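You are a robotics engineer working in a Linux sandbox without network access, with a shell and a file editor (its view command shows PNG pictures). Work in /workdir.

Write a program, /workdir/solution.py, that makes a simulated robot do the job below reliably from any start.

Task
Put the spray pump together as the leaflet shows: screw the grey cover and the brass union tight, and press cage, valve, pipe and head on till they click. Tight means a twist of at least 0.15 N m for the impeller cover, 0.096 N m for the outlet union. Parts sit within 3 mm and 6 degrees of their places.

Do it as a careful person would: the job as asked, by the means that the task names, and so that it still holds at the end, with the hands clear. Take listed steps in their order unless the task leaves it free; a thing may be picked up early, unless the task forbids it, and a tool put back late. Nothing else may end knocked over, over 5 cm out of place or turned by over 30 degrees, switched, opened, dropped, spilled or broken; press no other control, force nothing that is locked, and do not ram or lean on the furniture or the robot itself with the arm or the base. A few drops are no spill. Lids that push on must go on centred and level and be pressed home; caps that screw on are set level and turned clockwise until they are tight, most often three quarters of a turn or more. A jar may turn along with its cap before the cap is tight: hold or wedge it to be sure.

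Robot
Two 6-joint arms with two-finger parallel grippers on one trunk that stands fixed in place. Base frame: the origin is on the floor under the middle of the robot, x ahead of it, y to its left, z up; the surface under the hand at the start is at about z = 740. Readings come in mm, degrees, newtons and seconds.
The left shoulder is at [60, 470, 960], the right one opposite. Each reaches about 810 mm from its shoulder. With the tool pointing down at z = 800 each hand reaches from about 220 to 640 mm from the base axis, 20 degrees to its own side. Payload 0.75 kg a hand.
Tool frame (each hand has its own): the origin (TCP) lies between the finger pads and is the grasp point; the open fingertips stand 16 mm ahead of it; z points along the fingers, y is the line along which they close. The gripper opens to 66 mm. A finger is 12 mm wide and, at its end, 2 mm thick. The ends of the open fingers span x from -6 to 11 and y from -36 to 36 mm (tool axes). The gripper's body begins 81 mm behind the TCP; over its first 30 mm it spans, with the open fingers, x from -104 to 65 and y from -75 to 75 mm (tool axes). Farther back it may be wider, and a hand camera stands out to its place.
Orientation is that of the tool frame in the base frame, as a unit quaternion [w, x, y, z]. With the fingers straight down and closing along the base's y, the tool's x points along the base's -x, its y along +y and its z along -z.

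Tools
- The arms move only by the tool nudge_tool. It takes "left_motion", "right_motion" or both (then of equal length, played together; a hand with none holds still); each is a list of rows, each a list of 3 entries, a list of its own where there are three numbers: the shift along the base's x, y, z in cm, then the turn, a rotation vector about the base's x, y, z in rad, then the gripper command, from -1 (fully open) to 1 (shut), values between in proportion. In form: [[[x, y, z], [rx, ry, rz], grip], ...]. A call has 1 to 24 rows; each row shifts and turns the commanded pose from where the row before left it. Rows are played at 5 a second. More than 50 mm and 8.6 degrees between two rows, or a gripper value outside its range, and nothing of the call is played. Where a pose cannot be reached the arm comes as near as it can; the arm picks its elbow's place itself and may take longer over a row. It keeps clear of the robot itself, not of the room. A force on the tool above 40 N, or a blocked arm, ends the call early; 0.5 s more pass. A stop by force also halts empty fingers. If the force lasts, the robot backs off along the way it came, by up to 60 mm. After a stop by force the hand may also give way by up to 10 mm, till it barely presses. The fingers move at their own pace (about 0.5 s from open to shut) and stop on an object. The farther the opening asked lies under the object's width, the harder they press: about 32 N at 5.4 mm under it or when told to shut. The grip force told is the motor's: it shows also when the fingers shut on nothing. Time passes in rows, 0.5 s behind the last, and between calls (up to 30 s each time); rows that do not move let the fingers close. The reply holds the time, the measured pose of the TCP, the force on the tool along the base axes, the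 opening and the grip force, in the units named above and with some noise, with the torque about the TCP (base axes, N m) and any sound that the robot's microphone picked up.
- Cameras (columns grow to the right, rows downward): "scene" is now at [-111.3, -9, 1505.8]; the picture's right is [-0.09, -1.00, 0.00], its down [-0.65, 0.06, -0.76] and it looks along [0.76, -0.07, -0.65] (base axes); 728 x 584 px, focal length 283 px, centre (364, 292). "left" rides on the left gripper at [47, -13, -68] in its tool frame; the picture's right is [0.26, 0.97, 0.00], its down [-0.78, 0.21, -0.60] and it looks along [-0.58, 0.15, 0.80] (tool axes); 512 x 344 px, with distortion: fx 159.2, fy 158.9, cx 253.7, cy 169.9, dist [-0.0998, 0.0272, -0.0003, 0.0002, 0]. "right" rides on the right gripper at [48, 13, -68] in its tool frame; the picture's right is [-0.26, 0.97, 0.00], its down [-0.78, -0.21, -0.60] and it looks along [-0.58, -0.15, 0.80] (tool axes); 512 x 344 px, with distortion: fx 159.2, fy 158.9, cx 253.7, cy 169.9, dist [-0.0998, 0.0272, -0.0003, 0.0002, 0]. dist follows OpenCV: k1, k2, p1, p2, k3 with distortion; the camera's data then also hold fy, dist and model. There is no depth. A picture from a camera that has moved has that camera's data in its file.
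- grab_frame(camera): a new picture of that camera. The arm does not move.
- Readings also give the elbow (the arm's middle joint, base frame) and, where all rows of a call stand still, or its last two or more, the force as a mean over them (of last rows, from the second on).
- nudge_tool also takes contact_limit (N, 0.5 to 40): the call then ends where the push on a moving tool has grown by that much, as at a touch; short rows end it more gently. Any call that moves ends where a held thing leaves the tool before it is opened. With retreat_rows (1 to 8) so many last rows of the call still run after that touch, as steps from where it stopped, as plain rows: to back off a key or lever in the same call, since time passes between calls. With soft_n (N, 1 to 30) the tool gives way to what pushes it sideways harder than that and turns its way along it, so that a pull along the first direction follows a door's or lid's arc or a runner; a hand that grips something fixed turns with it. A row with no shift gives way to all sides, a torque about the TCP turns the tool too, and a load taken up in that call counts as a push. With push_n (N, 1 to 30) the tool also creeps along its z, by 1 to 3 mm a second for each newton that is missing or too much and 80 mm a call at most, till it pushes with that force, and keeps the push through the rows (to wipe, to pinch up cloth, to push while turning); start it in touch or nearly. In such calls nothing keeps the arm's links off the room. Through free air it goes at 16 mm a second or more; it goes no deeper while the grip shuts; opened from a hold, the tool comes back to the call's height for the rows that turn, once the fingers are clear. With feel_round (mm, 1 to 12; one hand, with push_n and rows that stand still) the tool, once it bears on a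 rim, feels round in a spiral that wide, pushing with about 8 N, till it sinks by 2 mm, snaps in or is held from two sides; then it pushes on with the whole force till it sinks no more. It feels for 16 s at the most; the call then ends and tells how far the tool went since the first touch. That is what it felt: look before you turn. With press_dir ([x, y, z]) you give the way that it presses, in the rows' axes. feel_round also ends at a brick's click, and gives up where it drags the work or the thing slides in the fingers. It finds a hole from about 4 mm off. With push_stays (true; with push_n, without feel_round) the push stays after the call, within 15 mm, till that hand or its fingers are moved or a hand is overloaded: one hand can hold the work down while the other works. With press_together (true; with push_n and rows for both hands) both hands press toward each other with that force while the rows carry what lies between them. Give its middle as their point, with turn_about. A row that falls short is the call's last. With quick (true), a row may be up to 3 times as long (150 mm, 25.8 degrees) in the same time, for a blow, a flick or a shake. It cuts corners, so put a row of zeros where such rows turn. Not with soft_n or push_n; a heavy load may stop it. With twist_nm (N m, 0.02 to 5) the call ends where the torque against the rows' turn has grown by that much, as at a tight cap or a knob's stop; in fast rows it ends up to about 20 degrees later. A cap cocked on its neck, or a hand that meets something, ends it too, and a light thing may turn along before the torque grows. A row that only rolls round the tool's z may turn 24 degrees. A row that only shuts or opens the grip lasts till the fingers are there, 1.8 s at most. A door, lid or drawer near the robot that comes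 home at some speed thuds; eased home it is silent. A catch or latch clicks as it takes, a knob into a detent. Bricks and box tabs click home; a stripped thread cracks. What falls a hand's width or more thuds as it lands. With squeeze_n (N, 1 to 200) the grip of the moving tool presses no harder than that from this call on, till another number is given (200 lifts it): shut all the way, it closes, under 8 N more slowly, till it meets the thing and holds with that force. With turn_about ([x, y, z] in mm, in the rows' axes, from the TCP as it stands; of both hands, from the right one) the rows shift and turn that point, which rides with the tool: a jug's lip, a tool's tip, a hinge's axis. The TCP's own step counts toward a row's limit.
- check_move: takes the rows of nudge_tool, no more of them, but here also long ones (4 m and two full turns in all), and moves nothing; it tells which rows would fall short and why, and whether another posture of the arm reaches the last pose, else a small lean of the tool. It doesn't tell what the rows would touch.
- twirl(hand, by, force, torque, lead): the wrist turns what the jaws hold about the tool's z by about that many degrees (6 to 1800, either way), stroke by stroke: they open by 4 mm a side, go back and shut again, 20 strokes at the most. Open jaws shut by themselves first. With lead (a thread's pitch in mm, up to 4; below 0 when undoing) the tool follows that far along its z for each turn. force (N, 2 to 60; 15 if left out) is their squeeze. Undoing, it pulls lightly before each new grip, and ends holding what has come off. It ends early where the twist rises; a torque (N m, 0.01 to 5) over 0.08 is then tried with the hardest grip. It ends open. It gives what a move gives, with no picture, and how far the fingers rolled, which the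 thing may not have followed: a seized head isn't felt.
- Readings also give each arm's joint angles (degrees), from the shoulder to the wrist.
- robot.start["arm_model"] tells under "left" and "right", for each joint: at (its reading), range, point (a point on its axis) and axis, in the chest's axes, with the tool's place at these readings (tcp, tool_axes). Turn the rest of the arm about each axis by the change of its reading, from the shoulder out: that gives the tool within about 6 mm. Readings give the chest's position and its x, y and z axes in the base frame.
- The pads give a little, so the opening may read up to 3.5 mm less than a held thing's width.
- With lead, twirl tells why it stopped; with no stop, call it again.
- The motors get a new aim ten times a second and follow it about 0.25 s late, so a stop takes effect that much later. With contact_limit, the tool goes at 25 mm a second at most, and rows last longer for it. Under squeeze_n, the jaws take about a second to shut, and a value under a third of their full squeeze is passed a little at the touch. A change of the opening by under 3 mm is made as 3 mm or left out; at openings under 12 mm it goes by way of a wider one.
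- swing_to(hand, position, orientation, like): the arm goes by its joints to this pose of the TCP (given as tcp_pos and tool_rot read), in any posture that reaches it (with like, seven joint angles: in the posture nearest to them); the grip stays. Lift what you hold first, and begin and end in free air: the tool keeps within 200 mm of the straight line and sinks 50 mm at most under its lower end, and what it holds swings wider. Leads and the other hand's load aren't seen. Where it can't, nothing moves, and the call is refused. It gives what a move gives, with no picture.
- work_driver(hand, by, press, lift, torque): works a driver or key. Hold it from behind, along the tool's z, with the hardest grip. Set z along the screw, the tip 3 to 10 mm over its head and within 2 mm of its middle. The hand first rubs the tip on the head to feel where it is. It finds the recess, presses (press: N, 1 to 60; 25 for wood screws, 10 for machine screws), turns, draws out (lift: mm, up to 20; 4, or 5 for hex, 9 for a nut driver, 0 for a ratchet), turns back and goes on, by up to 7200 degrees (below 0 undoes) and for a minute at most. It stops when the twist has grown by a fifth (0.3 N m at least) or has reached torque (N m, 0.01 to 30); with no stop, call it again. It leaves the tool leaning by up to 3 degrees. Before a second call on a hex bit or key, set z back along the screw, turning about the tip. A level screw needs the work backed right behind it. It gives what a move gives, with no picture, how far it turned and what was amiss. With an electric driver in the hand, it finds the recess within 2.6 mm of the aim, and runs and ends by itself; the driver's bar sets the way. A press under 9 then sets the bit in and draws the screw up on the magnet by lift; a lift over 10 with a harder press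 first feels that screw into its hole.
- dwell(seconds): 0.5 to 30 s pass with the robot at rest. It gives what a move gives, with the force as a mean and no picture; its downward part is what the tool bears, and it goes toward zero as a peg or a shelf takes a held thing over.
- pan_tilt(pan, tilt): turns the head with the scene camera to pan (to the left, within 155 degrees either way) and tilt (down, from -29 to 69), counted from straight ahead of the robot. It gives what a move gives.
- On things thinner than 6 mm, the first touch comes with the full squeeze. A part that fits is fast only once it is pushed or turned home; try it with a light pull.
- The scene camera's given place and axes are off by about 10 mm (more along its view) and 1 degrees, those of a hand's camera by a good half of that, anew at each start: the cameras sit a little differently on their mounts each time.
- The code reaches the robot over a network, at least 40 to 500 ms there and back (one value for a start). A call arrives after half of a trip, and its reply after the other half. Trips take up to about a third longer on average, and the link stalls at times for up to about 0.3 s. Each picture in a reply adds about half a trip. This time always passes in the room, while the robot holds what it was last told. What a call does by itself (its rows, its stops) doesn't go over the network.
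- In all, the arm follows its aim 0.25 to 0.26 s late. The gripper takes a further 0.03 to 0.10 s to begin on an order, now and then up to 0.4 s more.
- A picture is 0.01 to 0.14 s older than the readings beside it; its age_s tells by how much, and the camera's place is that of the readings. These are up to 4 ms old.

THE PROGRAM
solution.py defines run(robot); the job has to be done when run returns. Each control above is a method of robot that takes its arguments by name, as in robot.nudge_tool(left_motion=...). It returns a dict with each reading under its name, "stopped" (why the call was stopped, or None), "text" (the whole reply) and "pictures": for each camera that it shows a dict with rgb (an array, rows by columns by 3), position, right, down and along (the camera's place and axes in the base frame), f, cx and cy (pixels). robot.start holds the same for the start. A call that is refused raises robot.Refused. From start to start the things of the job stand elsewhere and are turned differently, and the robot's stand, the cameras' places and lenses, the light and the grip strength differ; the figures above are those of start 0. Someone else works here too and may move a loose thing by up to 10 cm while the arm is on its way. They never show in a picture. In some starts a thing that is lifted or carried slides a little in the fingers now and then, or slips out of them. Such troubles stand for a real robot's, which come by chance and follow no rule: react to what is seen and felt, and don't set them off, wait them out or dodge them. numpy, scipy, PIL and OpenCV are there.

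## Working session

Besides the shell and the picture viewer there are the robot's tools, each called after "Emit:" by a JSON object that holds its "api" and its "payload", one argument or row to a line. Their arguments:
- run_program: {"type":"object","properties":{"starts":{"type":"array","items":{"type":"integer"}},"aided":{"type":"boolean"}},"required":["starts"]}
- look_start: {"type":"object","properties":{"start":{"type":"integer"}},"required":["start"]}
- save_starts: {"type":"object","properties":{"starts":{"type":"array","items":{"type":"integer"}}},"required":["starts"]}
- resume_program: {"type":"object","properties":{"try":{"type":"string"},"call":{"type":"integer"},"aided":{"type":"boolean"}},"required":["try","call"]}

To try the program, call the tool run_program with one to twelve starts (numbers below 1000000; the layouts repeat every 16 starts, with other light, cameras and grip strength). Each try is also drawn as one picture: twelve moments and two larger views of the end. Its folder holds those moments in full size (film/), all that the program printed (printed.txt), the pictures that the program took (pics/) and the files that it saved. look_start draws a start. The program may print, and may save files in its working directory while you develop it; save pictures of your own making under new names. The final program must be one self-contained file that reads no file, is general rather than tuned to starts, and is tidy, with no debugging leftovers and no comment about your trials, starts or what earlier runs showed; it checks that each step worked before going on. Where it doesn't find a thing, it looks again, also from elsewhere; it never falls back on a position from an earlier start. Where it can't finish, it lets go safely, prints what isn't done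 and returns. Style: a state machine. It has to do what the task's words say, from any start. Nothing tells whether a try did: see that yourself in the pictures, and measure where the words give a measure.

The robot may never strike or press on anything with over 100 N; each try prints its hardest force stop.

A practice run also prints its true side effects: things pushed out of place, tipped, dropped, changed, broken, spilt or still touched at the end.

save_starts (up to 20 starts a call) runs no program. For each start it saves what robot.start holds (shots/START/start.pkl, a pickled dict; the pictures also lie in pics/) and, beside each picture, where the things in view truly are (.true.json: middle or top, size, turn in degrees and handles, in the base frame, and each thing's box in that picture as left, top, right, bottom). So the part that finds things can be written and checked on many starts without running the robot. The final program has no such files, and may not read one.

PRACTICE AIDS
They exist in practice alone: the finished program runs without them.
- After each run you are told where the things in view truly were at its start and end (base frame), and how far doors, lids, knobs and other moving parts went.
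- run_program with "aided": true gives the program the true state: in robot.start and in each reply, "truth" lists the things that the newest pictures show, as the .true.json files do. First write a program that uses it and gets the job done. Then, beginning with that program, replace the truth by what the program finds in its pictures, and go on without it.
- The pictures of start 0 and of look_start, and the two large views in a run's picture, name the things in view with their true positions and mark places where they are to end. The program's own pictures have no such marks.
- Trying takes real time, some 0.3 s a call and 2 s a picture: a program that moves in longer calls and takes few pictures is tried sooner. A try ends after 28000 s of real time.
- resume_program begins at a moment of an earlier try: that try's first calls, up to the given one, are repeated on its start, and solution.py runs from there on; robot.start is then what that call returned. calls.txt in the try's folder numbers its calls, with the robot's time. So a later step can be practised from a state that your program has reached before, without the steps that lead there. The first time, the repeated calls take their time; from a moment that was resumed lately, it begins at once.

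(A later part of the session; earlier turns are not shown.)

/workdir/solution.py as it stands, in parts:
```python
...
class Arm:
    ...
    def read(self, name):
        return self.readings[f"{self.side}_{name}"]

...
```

```bash
cd /workdir && wc -l solution.py && head -30 solution.py && python3 -c "import ast;ast.parse(open('solution.py').read())"
```

```text
2068 solution.py
"""Assembles the spray pump as its leaflet shows, with two arms and their hand cameras.

Lengths are in mm and angles in degrees unless said otherwise. A pose is a 4 x 4 matrix.
"""
import functools
import itertools
import math
import re
from collections import namedtuple

import cv2
import numpy as np
from scipy.spatial.transform import Rotation

TABLE, BOARD, BOSS, DECK = 740.0, 749.0, 761.0, 791.0
WORK_AREA = np.array([[172.0, -580.0], [765.0, 480.0]])
UP = np.array([0.0, 0.0, 1.0])


# ------------------------------------------------------------------ geometry

def unit(v):
    v = np.asarray(v, float)
    return v / (np.linalg.norm(v, axis=-1, keepdims=True) + 1e-12)


def norm(v):
    return float(np.linalg.norm(v))
```

Emit:
{"api": "run_program", "payload": {
  "starts": [100,101,102,103,104,105,106,107,108,109,110,111]
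}}

```text
start 100: the program ran to its end; ended at 2664 s after 1748 calls; force stops 0; side effects: none; picture: runs/064_start100/film.png
truly, at the start (base frame, mm): pump body middle [550.0, -69.0, 771.0], turned 30.0 degrees; impeller middle [507.0, 121.0, 774.0], turned -96.0 degrees; seal ring middle [515.0, 201.0, 763.0], turned -96.0 degrees; coarse filter ring middle [590.0, 112.0, 756.0], turned -96.0 degrees; fine filter ring middle [582.0, 199.0, 755.0], turned -105.0 degrees; impeller cover middle [531.0, 312.0, 769.0], turned 16.0 degrees; filter cage middle [642.0, 265.0, 765.0], turned 49.0 degrees; outlet union middle [549.0, -229.0, 762.0], turned 88.0 degrees; check valve middle [412.0, -280.0, 751.0], turned -8.0 degrees; riser pipe middle [590.0, -194.0, 783.0], turned -89.0 degrees; spray head middle [622.0, -296.0, 764.0], turned -9.0 degrees; riser board middle [552.0, -232.0, 750.0], turned -89.0 degrees; filter board middle [557.0, 196.0, 752.0], turned -96.0 degrees
truly, at the end (base frame, mm): pump body middle [296.0, 67.0, 771.0], turned -68.0 degrees; seal ring middle [287.0, 88.0, 794.0], turned -160.0 degrees; coarse filter ring middle [287.0, 87.0, 815.0], turned 142.0 degrees; fine filter ring middle [576.0, 203.0, 755.0], turned -102.0 degrees; impeller cover middle [287.0, 88.0, 815.0], turned -81.0 degrees; filter cage middle [643.0, 266.0, 765.0], turned 49.0 degrees; outlet union middle [551.0, -228.0, 762.0], turned 89.0 degrees; check valve middle [412.0, -280.0, 751.0], turned -8.0 degrees; riser pipe middle [593.0, -180.0, 784.0], turned -84.0 degrees; spray head middle [623.0, -294.0, 764.0], turned -9.0 degrees; riser board middle [554.0, -230.0, 750.0], turned -89.0 degrees; filter board middle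 [557.0, 197.0, 752.0], turned -97.0 degrees
cover: turned by 740 degrees to a twist of 0.65 N m
white ring: it is not to be seen in the hand
Not done: white ring, cage, union, valve, pipe, head

start 101: the program ran to its end; ended at 2917 s after 1713 calls; force stops 0; side effects: none; picture: runs/064_start101/film.png
truly, at the start (base frame, mm): pump body middle [601.0, -80.0, 771.0], turned -21.0 degrees; impeller middle [546.0, 102.0, 774.0], turned -60.0 degrees; seal ring middle [517.0, 186.0, 763.0], turned -90.0 degrees; coarse filter ring middle [592.0, 169.0, 756.0], turned -82.0 degrees; fine filter ring middle [475.0, 100.0, 755.0], turned -81.0 degrees; impeller cover middle [517.0, 269.0, 769.0], turned -90.0 degrees; filter cage middle [614.0, 287.0, 765.0], turned 110.0 degrees; outlet union middle [642.0, -219.0, 753.0], turned -144.0 degrees; check valve middle [564.0, -266.0, 760.0], turned -54.0 degrees; riser pipe middle [592.0, -220.0, 783.0], turned -87.0 degrees; spray head middle [572.0, -318.0, 764.0], turned -84.0 degrees; riser board middle [556.0, -260.0, 750.0], turned -87.0 degrees; filter board middle [559.0, 186.0, 752.0], turned -90.0 degrees
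truly, at the end (base frame, mm): pump body middle [320.0, -10.0, 771.0], turned -82.0 degrees; seal ring middle [317.0, 12.0, 794.0], turned -110.0 degrees; impeller cover middle [317.0, 12.0, 815.0], turned -126.0 degrees; filter cage middle [317.0, 12.0, 824.0], turned 62.0 degrees; outlet union middle [662.0, -56.0, 753.0], turned 175.0 degrees; check valve middle [562.0, -267.0, 760.0], turned -54.0 degrees; riser pipe middle [590.0, -220.0, 783.0], turned -76.0 degrees; spray head middle [570.0, -319.0, 764.0], turned -84.0 degrees; riser board middle [554.0, -261.0, 750.0], turned -87.0 degrees; filter board middle [560.0, 186.0, 752.0], turned -89.0 degrees
cover: turned by 727 degrees to a twist of 0.58 N m
blue ring: it is not to be seen in the hand
blue ring: it is not to be seen in the hand
union: something is in the fingers' way
union: it is not in the hand
union: something is in the fingers' way
union: something is in the fingers' way
union: something is in the fingers' way
union: there is no way to take it
union: it does not go in
union: it is no longer where it was
union: there is no way to take it
union: there is no way to take it
union: there is no way to take it
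Not done: union, valve, pipe, head

start 102: the program ran to its end; ended at 1504 s after 1031 calls; force stops 0; side effects: none; picture: runs/064_start102/film.png
truly, at the start (base frame, mm): pump body middle [525.0, -106.0, 771.0], turned 170.0 degrees; impeller middle [465.0, 91.0, 765.0], turned 176.0 degrees; seal ring middle [517.0, 186.0, 763.0], turned -90.0 degrees; coarse filter ring middle [573.0, 91.0, 756.0], turned -132.0 degrees; fine filter ring middle [622.0, 160.0, 755.0], turned 80.0 degrees; impeller cover middle [517.0, 269.0, 769.0], turned -90.0 degrees; filter cage middle [601.0, 269.0, 765.0], turned -90.0 degrees; outlet union middle [568.0, -203.0, 762.0], turned -3.0 degrees; check valve middle [552.0, -263.0, 760.0], turned 13.0 degrees; riser pipe middle [603.0, -214.0, 783.0], turned -93.0 degrees; spray head middle [720.0, -198.0, 755.0], turned 107.0 degrees; filter board middle [559.0, 186.0, 752.0], turned -90.0 degrees
truly, at the end (base frame, mm): pump body middle [310.0, -3.0, 771.0], turned -79.0 degrees; seal ring middle [307.0, 19.0, 794.0], turned -132.0 degrees; coarse filter ring middle [306.0, 18.0, 815.0], turned -160.0 degrees; fine filter ring middle [306.0, 18.0, 828.0], turned 56.0 degrees; impeller cover middle [306.0, 19.0, 815.0], turned -127.0 degrees; filter cage middle [306.0, 19.0, 824.0], turned -124.0 degrees; outlet union middle [318.0, -45.0, 804.0], turned -179.0 degrees; check valve middle [318.0, -45.0, 829.0], turned -92.0 degrees; riser pipe middle [318.0, -45.0, 871.0], turned -147.0 degrees; spray head middle [318.0, -45.0, 909.0], turned 148.0 degrees; riser board middle [563.0, -250.0, 750.0], turned -93.0 degrees; filter board middle [558.0, 186.0, 752.0], turned -90.0 degrees
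cover: turned by 742 degrees to a twist of 0.56 N m
union: turned by 1093 degrees to a twist of 0.36 N m
head: a pose is out of reach
The pump is put together.

start 103: the program ran to its end; ended at 1547 s after 991 calls; force stops 0; side effects: none; picture: runs/064_start103/film.png
truly, at the start (base frame, mm): pump body middle [509.0, -32.0, 771.0], turned 136.0 degrees; impeller middle [485.0, 84.0, 774.0], turned -166.0 degrees; seal ring middle [516.0, 181.0, 763.0], turned -92.0 degrees; coarse filter ring middle [639.0, 80.0, 756.0], turned 136.0 degrees; fine filter ring middle [600.0, 178.0, 755.0], turned -92.0 degrees; impeller cover middle [508.0, 258.0, 769.0], turned -88.0 degrees; filter cage middle [625.0, 290.0, 765.0], turned 6.0 degrees; outlet union middle [499.0, -187.0, 762.0], turned -162.0 degrees; check valve middle [509.0, -246.0, 760.0], turned 44.0 degrees; riser pipe middle [607.0, -217.0, 783.0], turned -98.0 degrees; spray head middle [570.0, -268.0, 764.0], turned -9.0 degrees; filter board middle [558.0, 179.0, 752.0], turned -92.0 degrees
truly, at the end (base frame, mm): pump body middle [319.0, -7.0, 771.0], turned -97.0 degrees; seal ring middle [322.0, 15.0, 794.0], turned -149.0 degrees; coarse filter ring middle [322.0, 14.0, 815.0], turned -8.0 degrees; fine filter ring middle [322.0, 14.0, 828.0], turned -143.0 degrees; impeller cover middle [322.0, 15.0, 815.0], turned -151.0 degrees; filter cage middle [322.0, 15.0, 824.0], turned -56.0 degrees; outlet union middle [314.0, -50.0, 804.0], turned -106.0 degrees; check valve middle [314.0, -50.0, 829.0], turned 60.0 degrees; riser pipe middle [314.0, -50.0, 871.0], turned -68.0 degrees; spray head middle [314.0, -50.0, 909.0], turned 31.0 degrees; riser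 board middle [564.0, -249.0, 750.0], turned -98.0 degrees; filter board middle [554.0, 179.0, 752.0], turned -91.0 degrees
cover: turned by 743 degrees to a twist of 0.58 N m
union: turned by 1099 degrees to a twist of 0.40 N m
The pump is put together.

start 104: the program ran to its end; ended at 1504 s after 1041 calls; force stops 0; side effects: none; picture: runs/064_start104/film.png
truly, at the start (base frame, mm): pump body middle [594.0, -25.0, 771.0], turned -9.0 degrees; impeller middle [486.0, 113.0, 774.0], turned 138.0 degrees; seal ring middle [515.0, 197.0, 763.0], turned -87.0 degrees; coarse filter ring middle [639.0, 135.0, 756.0], turned 51.0 degrees; fine filter ring middle [629.0, 207.0, 755.0], turned -86.0 degrees; impeller cover middle [528.0, 302.0, 769.0], turned 89.0 degrees; filter cage middle [630.0, 295.0, 765.0], turned -161.0 degrees; outlet union middle [498.0, -261.0, 762.0], turned 96.0 degrees; check valve middle [536.0, -143.0, 751.0], turned -105.0 degrees; riser pipe middle [597.0, -211.0, 783.0], turned -90.0 degrees; spray head middle [567.0, -306.0, 764.0], turned -61.0 degrees; riser board middle [559.0, -249.0, 750.0], turned -90.0 degrees; folded yellow t-shirt middle [570.0, 776.0, 750.0], turned -91.0 degrees; filter board middle [557.0, 199.0, 752.0], turned -87.0 degrees
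truly, at the end (base frame, mm): pump body middle [320.0, -1.0, 771.0], turned -87.0 degrees; seal ring middle [319.0, 21.0, 794.0], turned -136.0 degrees; coarse filter ring middle [318.0, 20.0, 815.0], turned -74.0 degrees; fine filter ring middle [318.0, 21.0, 828.0], turned -103.0 degrees; impeller cover middle [318.0, 21.0, 815.0], turned 46.0 degrees; filter cage middle [318.0, 21.0, 824.0], turned 147.0 degrees; outlet union middle [322.0, -44.0, 804.0], turned -123.0 degrees; check valve middle [322.0, -44.0, 829.0], turned -120.0 degrees; riser pipe middle [322.0, -44.0, 871.0], turned -61.0 degrees; spray head middle [322.0, -43.0, 909.0], turned -31.0 degrees; riser board middle [558.0, -249.0, 750.0], turned -90.0 degrees; filter board middle [558.0, 197.0, 752.0], turned -87.0 degrees
cover: turned by 744 degrees to a twist of 0.49 N m
union: turned by 1164 degrees to a twist of 0.40 N m
The pump is put together.

start 105: the program ran to its end; ended at 1811 s after 1080 calls; force stops 0; side effects: none; picture: runs/064_start105/film.png
truly, at the start (base frame, mm): pump body middle [525.0, -53.0, 771.0], turned 122.0 degrees; impeller middle [503.0, 116.0, 774.0], turned -96.0 degrees; seal ring middle [511.0, 195.0, 763.0], turned -96.0 degrees; coarse filter ring middle [637.0, 111.0, 754.0], turned -110.0 degrees; fine filter ring middle [576.0, 187.0, 755.0], turned 38.0 degrees; impeller cover middle [479.0, 281.0, 769.0], turned -169.0 degrees; filter cage middle [637.0, 315.0, 761.0], turned -110.0 degrees; outlet union middle [502.0, -252.0, 762.0], turned -136.0 degrees; check valve middle [615.0, -303.0, 760.0], turned -3.0 degrees; riser pipe middle [606.0, -234.0, 783.0], turned -106.0 degrees; spray head middle [561.0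, -302.0, 764.0], turned 112.0 degrees; filter board middle [553.0, 191.0, 752.0], turned -96.0 degrees
truly, at the end (base frame, mm): pump body middle [313.0, -7.0, 771.0], turned -99.0 degrees; seal ring middle [316.0, 15.0, 794.0], turned -142.0 degrees; coarse filter ring middle [317.0, 14.0, 815.0], turned -133.0 degrees; fine filter ring middle [316.0, 14.0, 828.0], turned 10.0 degrees; impeller cover middle [316.0, 15.0, 815.0], turned 123.0 degrees; filter cage middle [316.0, 15.0, 824.0], turned -178.0 degrees; outlet union middle [306.0, -49.0, 804.0], turned -116.0 degrees; check valve middle [306.0, -49.0, 829.0], turned -35.0 degrees; riser pipe middle [306.0, -49.0, 871.0], turned -74.0 degrees; spray head middle [305.0, -50.0, 909.0], turned 171.0 degrees; riser board middle [558.0, -261.0, 750.0], turned -105.0 degrees; filter board middle [551.0, 194.0, 752.0], turned -95.0 degrees
body: the right arm was stopped (stopped in row 4 (right hand): the held thing left the tool; the commanded pose is now the measured one)
cover: turned by 729 degrees to a twist of 0.52 N m
union: turned by 1112 degrees to a twist of 0.38 N m
The pump is put together.

start 106: the program ran to its end; ended at 1778 s after 1021 calls; force stops 0; side effects: none; picture: runs/064_start106/film.png
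truly, at the start (base frame, mm): pump body middle [538.0, -60.0, 771.0], turned -37.0 degrees; impeller middle [529.0, 112.0, 774.0], turned -114.0 degrees; seal ring middle [534.0, 219.0, 763.0], turned -80.0 degrees; coarse filter ring middle [607.0, 134.0, 756.0], turned 29.0 degrees; fine filter ring middle [626.0, 246.0, 755.0], turned 133.0 degrees; impeller cover middle [489.0, 297.0, 769.0], turned 82.0 degrees; filter cage middle [603.0, 315.0, 765.0], turned -80.0 degrees; outlet union middle [508.0, -173.0, 753.0], turned 70.0 degrees; check valve middle [494.0, -331.0, 760.0], turned -38.0 degrees; riser pipe middle [601.0, -220.0, 783.0], turned -87.0 degrees; spray head middle [580.0, -312.0, 764.0], turned -109.0 degrees; filter board middle [576.0, 226.0, 752.0], turned -80.0 degrees; riser board middle [565.0, -260.0, 750.0], turned -87.0 degrees; pump leaflet middle [823.0, -146.0, 873.0], turned -91.0 degrees
truly, at the end (base frame, mm): pump body middle [309.0, 0.0, 771.0], turned -84.0 degrees; seal ring middle [306.0, 22.0, 794.0], turned -140.0 degrees; coarse filter ring middle [306.0, 22.0, 815.0], turned 77.0 degrees; fine filter ring middle [306.0, 22.0, 828.0], turned 115.0 degrees; impeller cover middle [307.0, 22.0, 815.0], turned 45.0 degrees; filter cage middle [307.0, 22.0, 824.0], turned -129.0 degrees; outlet union middle [314.0, -42.0, 804.0], turned 168.0 degrees; check valve middle [314.0, -42.0, 829.0], turned 125.0 degrees; riser pipe middle [314.0, -43.0, 871.0], turned -58.0 degrees; spray head middle [314.0, -43.0, 909.0], turned -69.0 degrees; riser board middle [564.0, -260.0, 750.0], turned -87.0 degrees; filter board middle [576.0, 224.0, 752.0], turned -80.0 degrees
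cover: turned by 730 degrees to a twist of 0.50 N m
union: turned by 1082 degrees to a twist of 0.39 N m
The pump is put together.

start 107: the program ran to its end; ended at 1951 s after 1136 calls; force stops 0; side effects: none; picture: runs/064_start107/film.png
truly, at the start (base frame, mm): pump body middle [587.0, -41.0, 771.0], turned -39.0 degrees; impeller middle [546.0, 79.0, 774.0], turned 28.0 degrees; seal ring middle [509.0, 177.0, 763.0], turned -87.0 degrees; coarse filter ring middle [631.0, 65.0, 756.0], turned 171.0 degrees; fine filter ring middle [630.0, 198.0, 755.0], turned -1.0 degrees; impeller cover middle [505.0, 260.0, 769.0], turned -87.0 degrees; filter cage middle [587.0, 290.0, 765.0], turned 32.0 degrees; outlet union middle [608.0, -240.0, 762.0], turned -89.0 degrees; check valve middle [633.0, -317.0, 753.0], turned 3.0 degrees; riser pipe middle [585.0, -196.0, 783.0], turned -78.0 degrees; spray head middle [486.0, -166.0, 755.0], turned -80.0 degrees; filter board middle [551.0, 179.0, 752.0], turned -87.0 degrees; riser board middle [556.0, -241.0, 750.0], turned -78.0 degrees
truly, at the end (base frame, mm): pump body middle [304.0, 3.0, 771.0], turned -79.0 degrees; seal ring middle [300.0, 24.0, 794.0], turned -129.0 degrees; coarse filter ring middle [299.0, 23.0, 815.0], turned 67.0 degrees; fine filter ring middle [299.0, 24.0, 828.0], turned -37.0 degrees; impeller cover middle [299.0, 24.0, 815.0], turned -107.0 degrees; filter cage middle [299.0, 24.0, 824.0], turned -10.0 degrees; outlet union middle [312.0, -39.0, 804.0], turned -107.0 degrees; check valve middle [312.0, -39.0, 829.0], turned 9.0 degrees; riser pipe middle [313.0, -39.0, 871.0], turned -44.0 degrees; spray head middle [312.0, -39.0, 909.0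], turned 120.0 degrees; riser board middle [554.0, -243.0, 750.0], turned -77.0 degrees; filter board middle [542.0, 184.0, 752.0], turned -87.0 degrees
cover: turned by 733 degrees to a twist of 0.47 N m
union: turned by 1085 degrees to a twist of 0.33 N m
The pump is put together.

start 108: the program ran to its end; ended at 1819 s after 1052 calls; force stops 0; side effects: none; picture: runs/064_start108/film.png
truly, at the start (base frame, mm): pump body middle [509.0, -56.0, 771.0], turned 177.0 degrees; impeller middle [557.0, 130.0, 774.0], turned -93.0 degrees; seal ring middle [517.0, 186.0, 763.0], turned -90.0 degrees; coarse filter ring middle [625.0, 163.0, 756.0], turned -165.0 degrees; fine filter ring middle [653.0, 267.0, 752.0], turned -89.0 degrees; impeller cover middle [466.0, 280.0, 767.0], turned -116.0 degrees; filter cage middle [573.0, 277.0, 765.0], turned 178.0 degrees; outlet union middle [420.0, -415.0, 753.0], turned -130.0 degrees; check valve middle [552.0, -189.0, 760.0], turned -120.0 degrees; riser pipe middle [597.0, -211.0, 783.0], turned -90.0 degrees; spray head middle [538.0, -314.0, 764.0], turned -139.0 degrees; filter board middle [559.0, 186.0, 752.0], turned -90.0 degrees
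truly, at the end (base frame, mm): pump body middle [322.0, -2.0, 771.0], turned -99.0 degrees; seal ring middle [325.0, 21.0, 794.0], turned -166.0 degrees; coarse filter ring middle [326.0, 20.0, 815.0], turned -123.0 degrees; fine filter ring middle [325.0, 20.0, 828.0], turned 112.0 degrees; impeller cover middle [326.0, 20.0, 815.0], turned 92.0 degrees; filter cage middle [326.0, 20.0, 824.0], turned 134.0 degrees; outlet union middle [316.0, -44.0, 804.0], turned 141.0 degrees; check valve middle [316.0, -44.0, 829.0], turned 6.0 degrees; riser pipe middle [316.0, -44.0, 871.0], turned -60.0 degrees; spray head middle [315.0, -45.0, 909.0], turned -98.0 degrees; riser board middle [556.0, -252.0, 750.0], turned -89.0 degrees; filter board middle [558.0, 187.0, 752.0], turned -90.0 degrees
cover: turned by 727 degrees to a twist of 0.54 N m
white ring: it is no longer where it was
union: turned by 1136 degrees to a twist of 0.50 N m
The pump is put together.

start 109: the program ran to its end; ended at 2054 s after 1018 calls; force stops 0; side effects: none; picture: runs/064_start109/film.png
truly, at the start (base frame, mm): pump body middle [574.0, -93.0, 771.0], turned 66.0 degrees; impeller middle [503.0, 54.0, 774.0], turned -92.0 degrees; seal ring middle [505.0, 134.0, 763.0], turned -92.0 degrees; coarse filter ring middle [603.0, 27.0, 756.0], turned -178.0 degrees; fine filter ring middle [637.0, 111.0, 753.0], turned 89.0 degrees; impeller cover middle [472.0, 245.0, 767.0], turned 17.0 degrees; filter cage middle [607.0, 262.0, 762.0], turned 158.0 degrees; outlet union middle [551.0, -311.0, 762.0], turned 155.0 degrees; check valve middle [473.0, -400.0, 751.0], turned 93.0 degrees; riser pipe middle [596.0, -263.0, 783.0], turned -92.0 degrees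; spray head middle [642.0, -381.0, 755.0], turned -16.0 degrees; filter board middle [547.0, 132.0, 752.0], turned -92.0 degrees; riser board middle [557.0, -300.0, 750.0], turned -92.0 degrees
truly, at the end (base frame, mm): pump body middle [257.0, 45.0, 771.0], turned -143.0 degrees; impeller cover middle [275.0, 58.0, 815.0], turned -44.0 degrees; filter cage middle [275.0, 58.0, 824.0], turned 74.0 degrees; outlet union middle [223.0, 19.0, 804.0], turned -161.0 degrees; check valve middle [473.0, -400.0, 751.0], turned 93.0 degrees; riser pipe middle [596.0, -263.0, 783.0], turned -92.0 degrees; spray head middle [642.0, -381.0, 755.0], turned -16.0 degrees; riser board middle [557.0, -300.0, 750.0], turned -92.0 degrees; filter board middle [546.0, 131.0, 752.0], turned -92.0 degrees; folded yellow t-shirt middle [570.0, 727.0, 750.0], turned -91.0 degrees
cover: turned by 729 degrees to a twist of 0.50 N m
union: turned by 1172 degrees to a twist of 0.31 N m
Not done: valve, pipe, head

start 110: the program ran to its end; ended at 1591 s after 987 calls; force stops 0; side effects: none; picture: runs/064_start110/film.png
truly, at the start (base frame, mm): pump body middle [599.0, -57.0, 771.0], turned 37.0 degrees; impeller middle [550.0, 103.0, 774.0], turned -7.0 degrees; seal ring middle [515.0, 186.0, 763.0], turned -87.0 degrees; coarse filter ring middle [636.0, 88.0, 756.0], turned 77.0 degrees; fine filter ring middle [596.0, 208.0, 755.0], turned 97.0 degrees; impeller cover middle [475.0, 259.0, 769.0], turned 23.0 degrees; filter cage middle [645.0, 295.0, 762.0], turned -111.0 degrees; outlet union middle [550.0, -264.0, 762.0], turned 5.0 degrees; check valve middle [544.0, -302.0, 760.0], turned 98.0 degrees; riser pipe middle [590.0,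 -219.0, 783.0], turned -91.0 degrees; spray head middle [603.0, -278.0, 764.0], turned 160.0 degrees; folded yellow t-shirt middle [570.0, 776.0, 750.0], turned -91.0 degrees; riser board middle [551.0, -256.0, 750.0], turned -91.0 degrees
truly, at the end (base frame, mm): pump body middle [323.0, 4.0, 771.0], turned -70.0 degrees; seal ring middle [315.0, 25.0, 794.0], turned -142.0 degrees; coarse filter ring middle [316.0, 24.0, 815.0], turned -41.0 degrees; fine filter ring middle [315.0, 24.0, 828.0], turned 68.0 degrees; impeller cover middle [315.0, 25.0, 815.0], turned -21.0 degrees; filter cage middle [315.0, 25.0, 824.0], turned 83.0 degrees; outlet union middle [337.0, -36.0, 804.0], turned -134.0 degrees; check valve middle [337.0, -36.0, 829.0], turned 34.0 degrees; riser pipe middle [337.0, -36.0, 871.0], turned -60.0 degrees; spray head middle [337.0, -37.0, 909.0], turned -159.0 degrees; riser board middle [550.0, -256.0, 750.0], turned -91.0 degrees; filter board middle [557.0, 184.0, 752.0], turned -87.0 degrees
cover: turned by 728 degrees to a twist of 0.53 N m
union: turned by 1100 degrees to a twist of 0.34 N m
The pump is put together.

start 111: the program ran to its end; ended at 2264 s after 1290 calls; force stops 0; side effects: none; picture: runs/064_start111/film.png
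truly, at the start (base frame, mm): pump body middle [559.0, -48.0, 771.0], turned 131.0 degrees; impeller middle [553.0, 112.0, 774.0], turned 179.0 degrees; seal ring middle [517.0, 186.0, 763.0], turned -90.0 degrees; coarse filter ring middle [622.0, 155.0, 756.0], turned 169.0 degrees; fine filter ring middle [465.0, 90.0, 752.0], turned 20.0 degrees; impeller cover middle [497.0, 320.0, 766.0], turned -139.0 degrees; filter cage middle [605.0, 304.0, 765.0], turned -28.0 degrees; outlet union middle [553.0, -210.0, 762.0], turned 165.0 degrees; check valve middle [468.0, -244.0, 753.0], turned 90.0 degrees; riser pipe middle [591.0, -211.0, 783.0], turned -82.0 degrees; spray head middle [506.0, -289.0, 764.0], turned 56.0 degrees; filter board middle [559.0, 186.0, 752.0], turned -90.0 degrees; riser board middle [558.0, -254.0, 750.0], turned -82.0 degrees
truly, at the end (base frame, mm): pump body middle [291.0, -6.0, 771.0], turned -75.0 degrees; seal ring middle [286.0, 16.0, 794.0], turned -145.0 degrees; coarse filter ring middle [286.0, 15.0, 815.0], turned -116.0 degrees; fine filter ring middle [285.0, 15.0, 828.0], turned -55.0 degrees; impeller cover middle [285.0, 15.0, 815.0], turned 149.0 degrees; filter cage middle [285.0, 15.0, 824.0], turned 172.0 degrees; outlet union middle [352.0, -207.0, 753.0], turned -179.0 degrees; check valve middle [456.0, -250.0, 753.0], turned 75.0 degrees; riser pipe middle [577.0, -214.0, 783.0], turned -101.0 degrees; spray head middle [496.0, -297.0, 764.0], turned 59.0 degrees; riser board middle [548.0, -259.0, 750.0], turned -79.0 degrees; filter board middle [558.0, 185.0, 752.0], turned -90.0 degrees
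cover: turned by 728 degrees to a twist of 0.51 N m
union: something is in the fingers' way
union: the body is not to be seen
union: the body is not to be seen
union: the body is not to be seen
union: the body is not to be seen
union: the body is not to be seen
Not done: union, valve, pipe, head
```

```bash
cd /workdir; ls runs/064_start100 | head; ls runs/064_start100/pics | wc -l; head -5 runs/064_start100/calls.txt | cut -c1-300; cat src/h_job.py
```

```text
calls.txt
film
film.png
pics
printed.txt
solution.py
826
1 0.9 s swing_to
2 3.8 s nudge_tool
3 5.2 s nudge_tool
4 5.5 s grab_frame
5 7.2 s nudge_tool


# ------------------------------------------------------------------ the job

SURVEY = [(560, -280), (560, -80), (560, 100), (560, 270)]
OUTSKIRTS = [(x, y) for x in (250, 440, 650) for y in (-450, -270, -90, 90, 270, 420)]
FIRM_PUSHES = (6, 10, 14, 18, 22, 26, 30, 34, 37)
MOST_ROUNDS, MOST_BODY_MOVES, MOST_SECONDS = 24, 9, 8000


class Job:
    """The state machine. Each state is a method that returns the next state, or None at the end."""

    def __init__(self, robot):
        self.robot, self.hands = robot, Hands(robot)
        self.world, self.plan, self.body = self.hands.world, self.hands.plan, self.hands.body
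        self.steps = [self.body] + [self.world.parts[name] for name in SEATS]
        self.part, self.hold, self.failed_holds = self.body, None, []
        self.rounds = self.pushes = self.turned = self.body_moves = 0

    def run(self):
        state = self.prepare
        while state is not None:
            try:
                state = state()
            except (Trouble, self.robot.Refused, ValueError, cv2.error) as trouble:
                print(f"{self.part.name}: {trouble}")
                self.rounds += 1
                state = None if state == self.finish else self.finish if self.rounds > MOST_ROUNDS + 3 else self.recover
        left = [part.name for part in self.steps[1:] if not part.done]
        print("Not done: " + ", ".join(left) if left else "The pump is put together.")

    def prepare(self):
        """Parks the arms and finds how their cameras sit."""
        for arm in self.world.arms:
            arm.relax()
            self.hands.park(arm)
            sightings = 0
            for opening in (66, 42, 54, 30):
                if sightings < 2:
                    arm.open_to(opening, rows=3)
                    sightings += self.world.see_fingers(arm)
        return self.survey

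    def survey(self):
        """Looks over the table for all the parts."""
        for x, y in SURVEY:
            for arm in self.hands.scan(np.array([x, y, BOARD]), 235, 2):
                self.hands.look(arm, hunt=True)
        return self.next_step

    def next_step(self):
        self.part = next((part for part in self.steps if not part.done), None)
        if self.part is None:
            self.part = self.body
            return self.finish
        self.failed_holds, self.rounds, self.pushes, self.turned = [], 0, 0, 0
        return self.locate if self.part is self.body else self.check_base

    def locate(self):
        """Finds the part afresh: where it was left or last seen, where it was glimpsed, and then all over the table."""
        part = self.part
        self.rounds += 1
        if self.rounds > MOST_ROUNDS or self.world.arms[0].readings["time"] > MOST_SECONDS:
            return self.finish
        if part.holder is self.body:
            self.expect_at_seat(part)
            if self.hands.inspect(part):
                return self.assess
            self.world.forget(part)
            raise Trouble("it is not to be seen at its seat")
        if self.search(part):
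            if part.name == "union":
                self.hands.tell_attitude(part)
            return self.assess
        if part is self.body or part.local is None or self.hands.standing(part)[0] > 40:
            return self.finish
        self.expect_at_seat(part)
        return self.accept if part.fastened else self.locate

    def search(self, part):
        """Follows each lead to a part with close views. Wide views give new leads, the nearest places first."""
        last = np.array([*SURVEY[1], BOARD]) if part.local is None else part.middle
        leads, followed = [] if part.local is None else [last], []
        for count, place in enumerate([last[:2], *sorted(SURVEY + OUTSKIRTS, key=lambda place: norm(last[:2] - place)), None]):
            for lead in leads:
                if part.found or all(norm(lead - other) > 30 for other in followed):
                    followed.append(lead)
                    self.world.forget(part)
                    if self.hands.find(part, np.minimum(lead, [9e9, 9e9, TABLE + 30]), 230 if part is self.body else 165, 3):
                        return True
            for other in self.world.known() if count == 1 else ():
                if other.holder is None and other is not self.body:
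                    self.world.forget(other)
            if place is not None:
                self.hands.find(part, np.array([*place, BOARD]), 235, 2)
            guesses = sorted(part.guesses, key=lambda guess: -guess.merit)[:2]
            leads = [part.middle] if part.found else [apply(guess.pose, UP * part.height / 2) for guess in guesses]
        return False

    def body_needs_moving(self):
        """Whether the body stands badly for the arms, while it can be taken without harm to what is on it."""
        parts, turn = self.world.parts, wrap(heading_of(self.body.pose[:3, 0]) - BENCH_HEADING)
        astray = norm(self.body.point(0, NECK) - self.plan.bench()) > 35 or abs(turn) > 32
        unsettled = any(part.holder is self.body and not part.done for part in parts.values())
        return astray and not unsettled and not parts["pipe"].done and self.body_moves < MOST_BODY_MOVES

    def assess(self):
        """Decides from the part's place what it still needs."""
        part = self.part
        if part is self.body:
            return self.fetch if self.body_needs_moving() else self.accept
        seat = SEATS[part.name]
        off, height = self.hands.standing(part)
        if off > (9 if part.fastened else 4.5) or part.tilt > 14 or not seat.home - 6 < height < seat.entry + 2:
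            part.fastened = False
            return self.fetch
        if part.holder is None:
            self.world.hand_over(part, self.body)
        leeway = 6 if part.fastened or self.pushes else 4.5 if seat.on == "body" else 2.5
        if (part.fastened or seat.fixing is None) and height < seat.home + leeway:
            return self.accept
        if seat.fixing == "screw":
            return self.screw
        return self.push if self.pushes < 2 else self.fetch

    def accept(self):
        part = self.part
        part.done = True
        if part is not self.body:
            seat = SEATS[part.name]
            spread = doubt([0.5, 0.5, 0.7], 1.0 if seat.fixing == "click" else 0.4)
            self.world.put(part, self.body.pose @ pose(p=[seat.x, 0, seat.home]), spread, self.body)
        return self.next_step

    def fetch(self):
        """Takes the part and lifts it clear."""
        part, self.pushes, self.turned = self.part, 0, 0
        self.body_moves += part is self.body
        self.world.hand_over(part, None)
        self.hold = hold = self.plan.choose(part, self.failed_holds)
        self.failed_holds.append(hold.tool[:3, :3])
        self.hands.take(part, hold)
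        self.hands.withdraw(hold.arm, 55 if part is self.body else 40, back=0)
        self.hands.check_hold(hold.arm, hold.grip)
        self.failed_holds.pop()
        return self.insert if hold.direct else self.set_down

    def set_down(self):
        self.hands.set_down(self.hold.arm, self.hold.grip)
        return self.locate

    def insert(self):
        """Brings the part into its seat. One that clicks is pressed home before it is let go."""
        part, arm, seat = self.part, self.hold.arm, SEATS[self.part.name]
        arm.clicked = False
        self.hands.insert(arm, self.hold.grip)
        if seat.fixing:
            self.hands.press(arm, part.middle, FIRM_PUSHES if seat.fixing == "click" else (6,), seat.stop - seat.home + 3)
            self.world.loosen(self.body, [1.5, 1.5, 0], 1.5)
        part.fastened = seat.fixing == "click" and arm.clicked
        self.hands.let_go(arm, self.body)
        return self.locate

    def expect_at_seat(self, part):
        seat = SEATS[part.name]
        height = seat.home if part.fastened else seat.stop
        self.world.put(part, pose(p=self.hands.station(part) + height * UP), doubt([1, 1, 2.5], 3), self.body)

    def screw(self):
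        """Screws the part down. It is tight if the twist comes at the thread's end; sooner, it is cocked."""
        part, thread = self.part, THREADS[self.part.name]
        turned, twist = self.hands.screw(part, max(300, thread.turn + 600 - self.turned))
        self.turned += turned
        print(f"{part.name}: turned by {self.turned:.0f} degrees to a twist of {twist:.2f} N m")
        part.fastened = twist >= thread.twist and self.turned > thread.turn / 2
        if part.name == "union" and twist < thread.twist / 2:
            print("union: its thread does not take, so it is the wrong way round")
            self.world.rethink(part, part.pose @ END_FOR_END)
            return self.fetch
        return self.locate if part.fastened else self.unscrew

    def unscrew(self):
        self.hands.screw(self.part, -min(self.turned, THREADS[self.part.name].turn) - 120)
        return self.fetch

    def push(self):
        """Presses on a part that stands too high or has not clicked."""
        clicks = SEATS[self.part.name].fixing == "click"
        self.pushes += 1
        if self.hands.push_down(self.part, FIRM_PUSHES + (44,) * (self.pushes - 1) if clicks else (4, 7)) and clicks:
            self.part.fastened = True
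        return self.locate

    def recover(self):
        """Frees the hands after trouble: a part that is still held is set down."""
        part = self.part
        for arm in self.world.arms:
            is_shut = part.holder is arm or arm.opening == 0
            if part.holder is arm:
                self.failed_holds.append(self.hold.tool[:3, :3])
                try:
                    self.hands.withdraw(arm, 35, back=0)
                    self.hands.check_hold(arm, self.hold.grip)
                    self.hands.set_down(arm, self.hold.grip)
                except Trouble:
                    self.world.forget(part)
                    if part is not self.body and self.hands.standing(part)[0] < 40:
                        self.expect_at_seat(part)
            if arm in self.hands.busy and arm.pose[2, 3] < TABLE + 200:
                if is_shut:
                    arm.open_to(max(arm.opening, arm.gap + RELEASE))
                self.hands.withdraw(arm)
        self.hands.last_seen = []
        return self.locate if part is self.body else self.check_base

    def check_base(self):
        """Makes sure of the body's place and, after trouble, that the part on which the next one goes is still there."""
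        if not (self.body in self.hands.last_seen or self.hands.confirm(self.body) or self.search(self.body)):
            return self.finish
        leader = self.world.parts[SEATS[self.part.name].on]
        self.body.done = not self.body_needs_moving()
        if self.rounds and leader.name in ("valve", "pipe") and not self.hands.inspect(leader):
            leader.done = False
        return self.locate if leader.done and self.body.done else self.next_step

    def finish(self):
        for arm in self.world.arms:
            if self.world.held(arm) is not None:
                self.hands.let_go(arm)
            self.hands.park(arm)


def run(robot):
    Job(robot).run()
```

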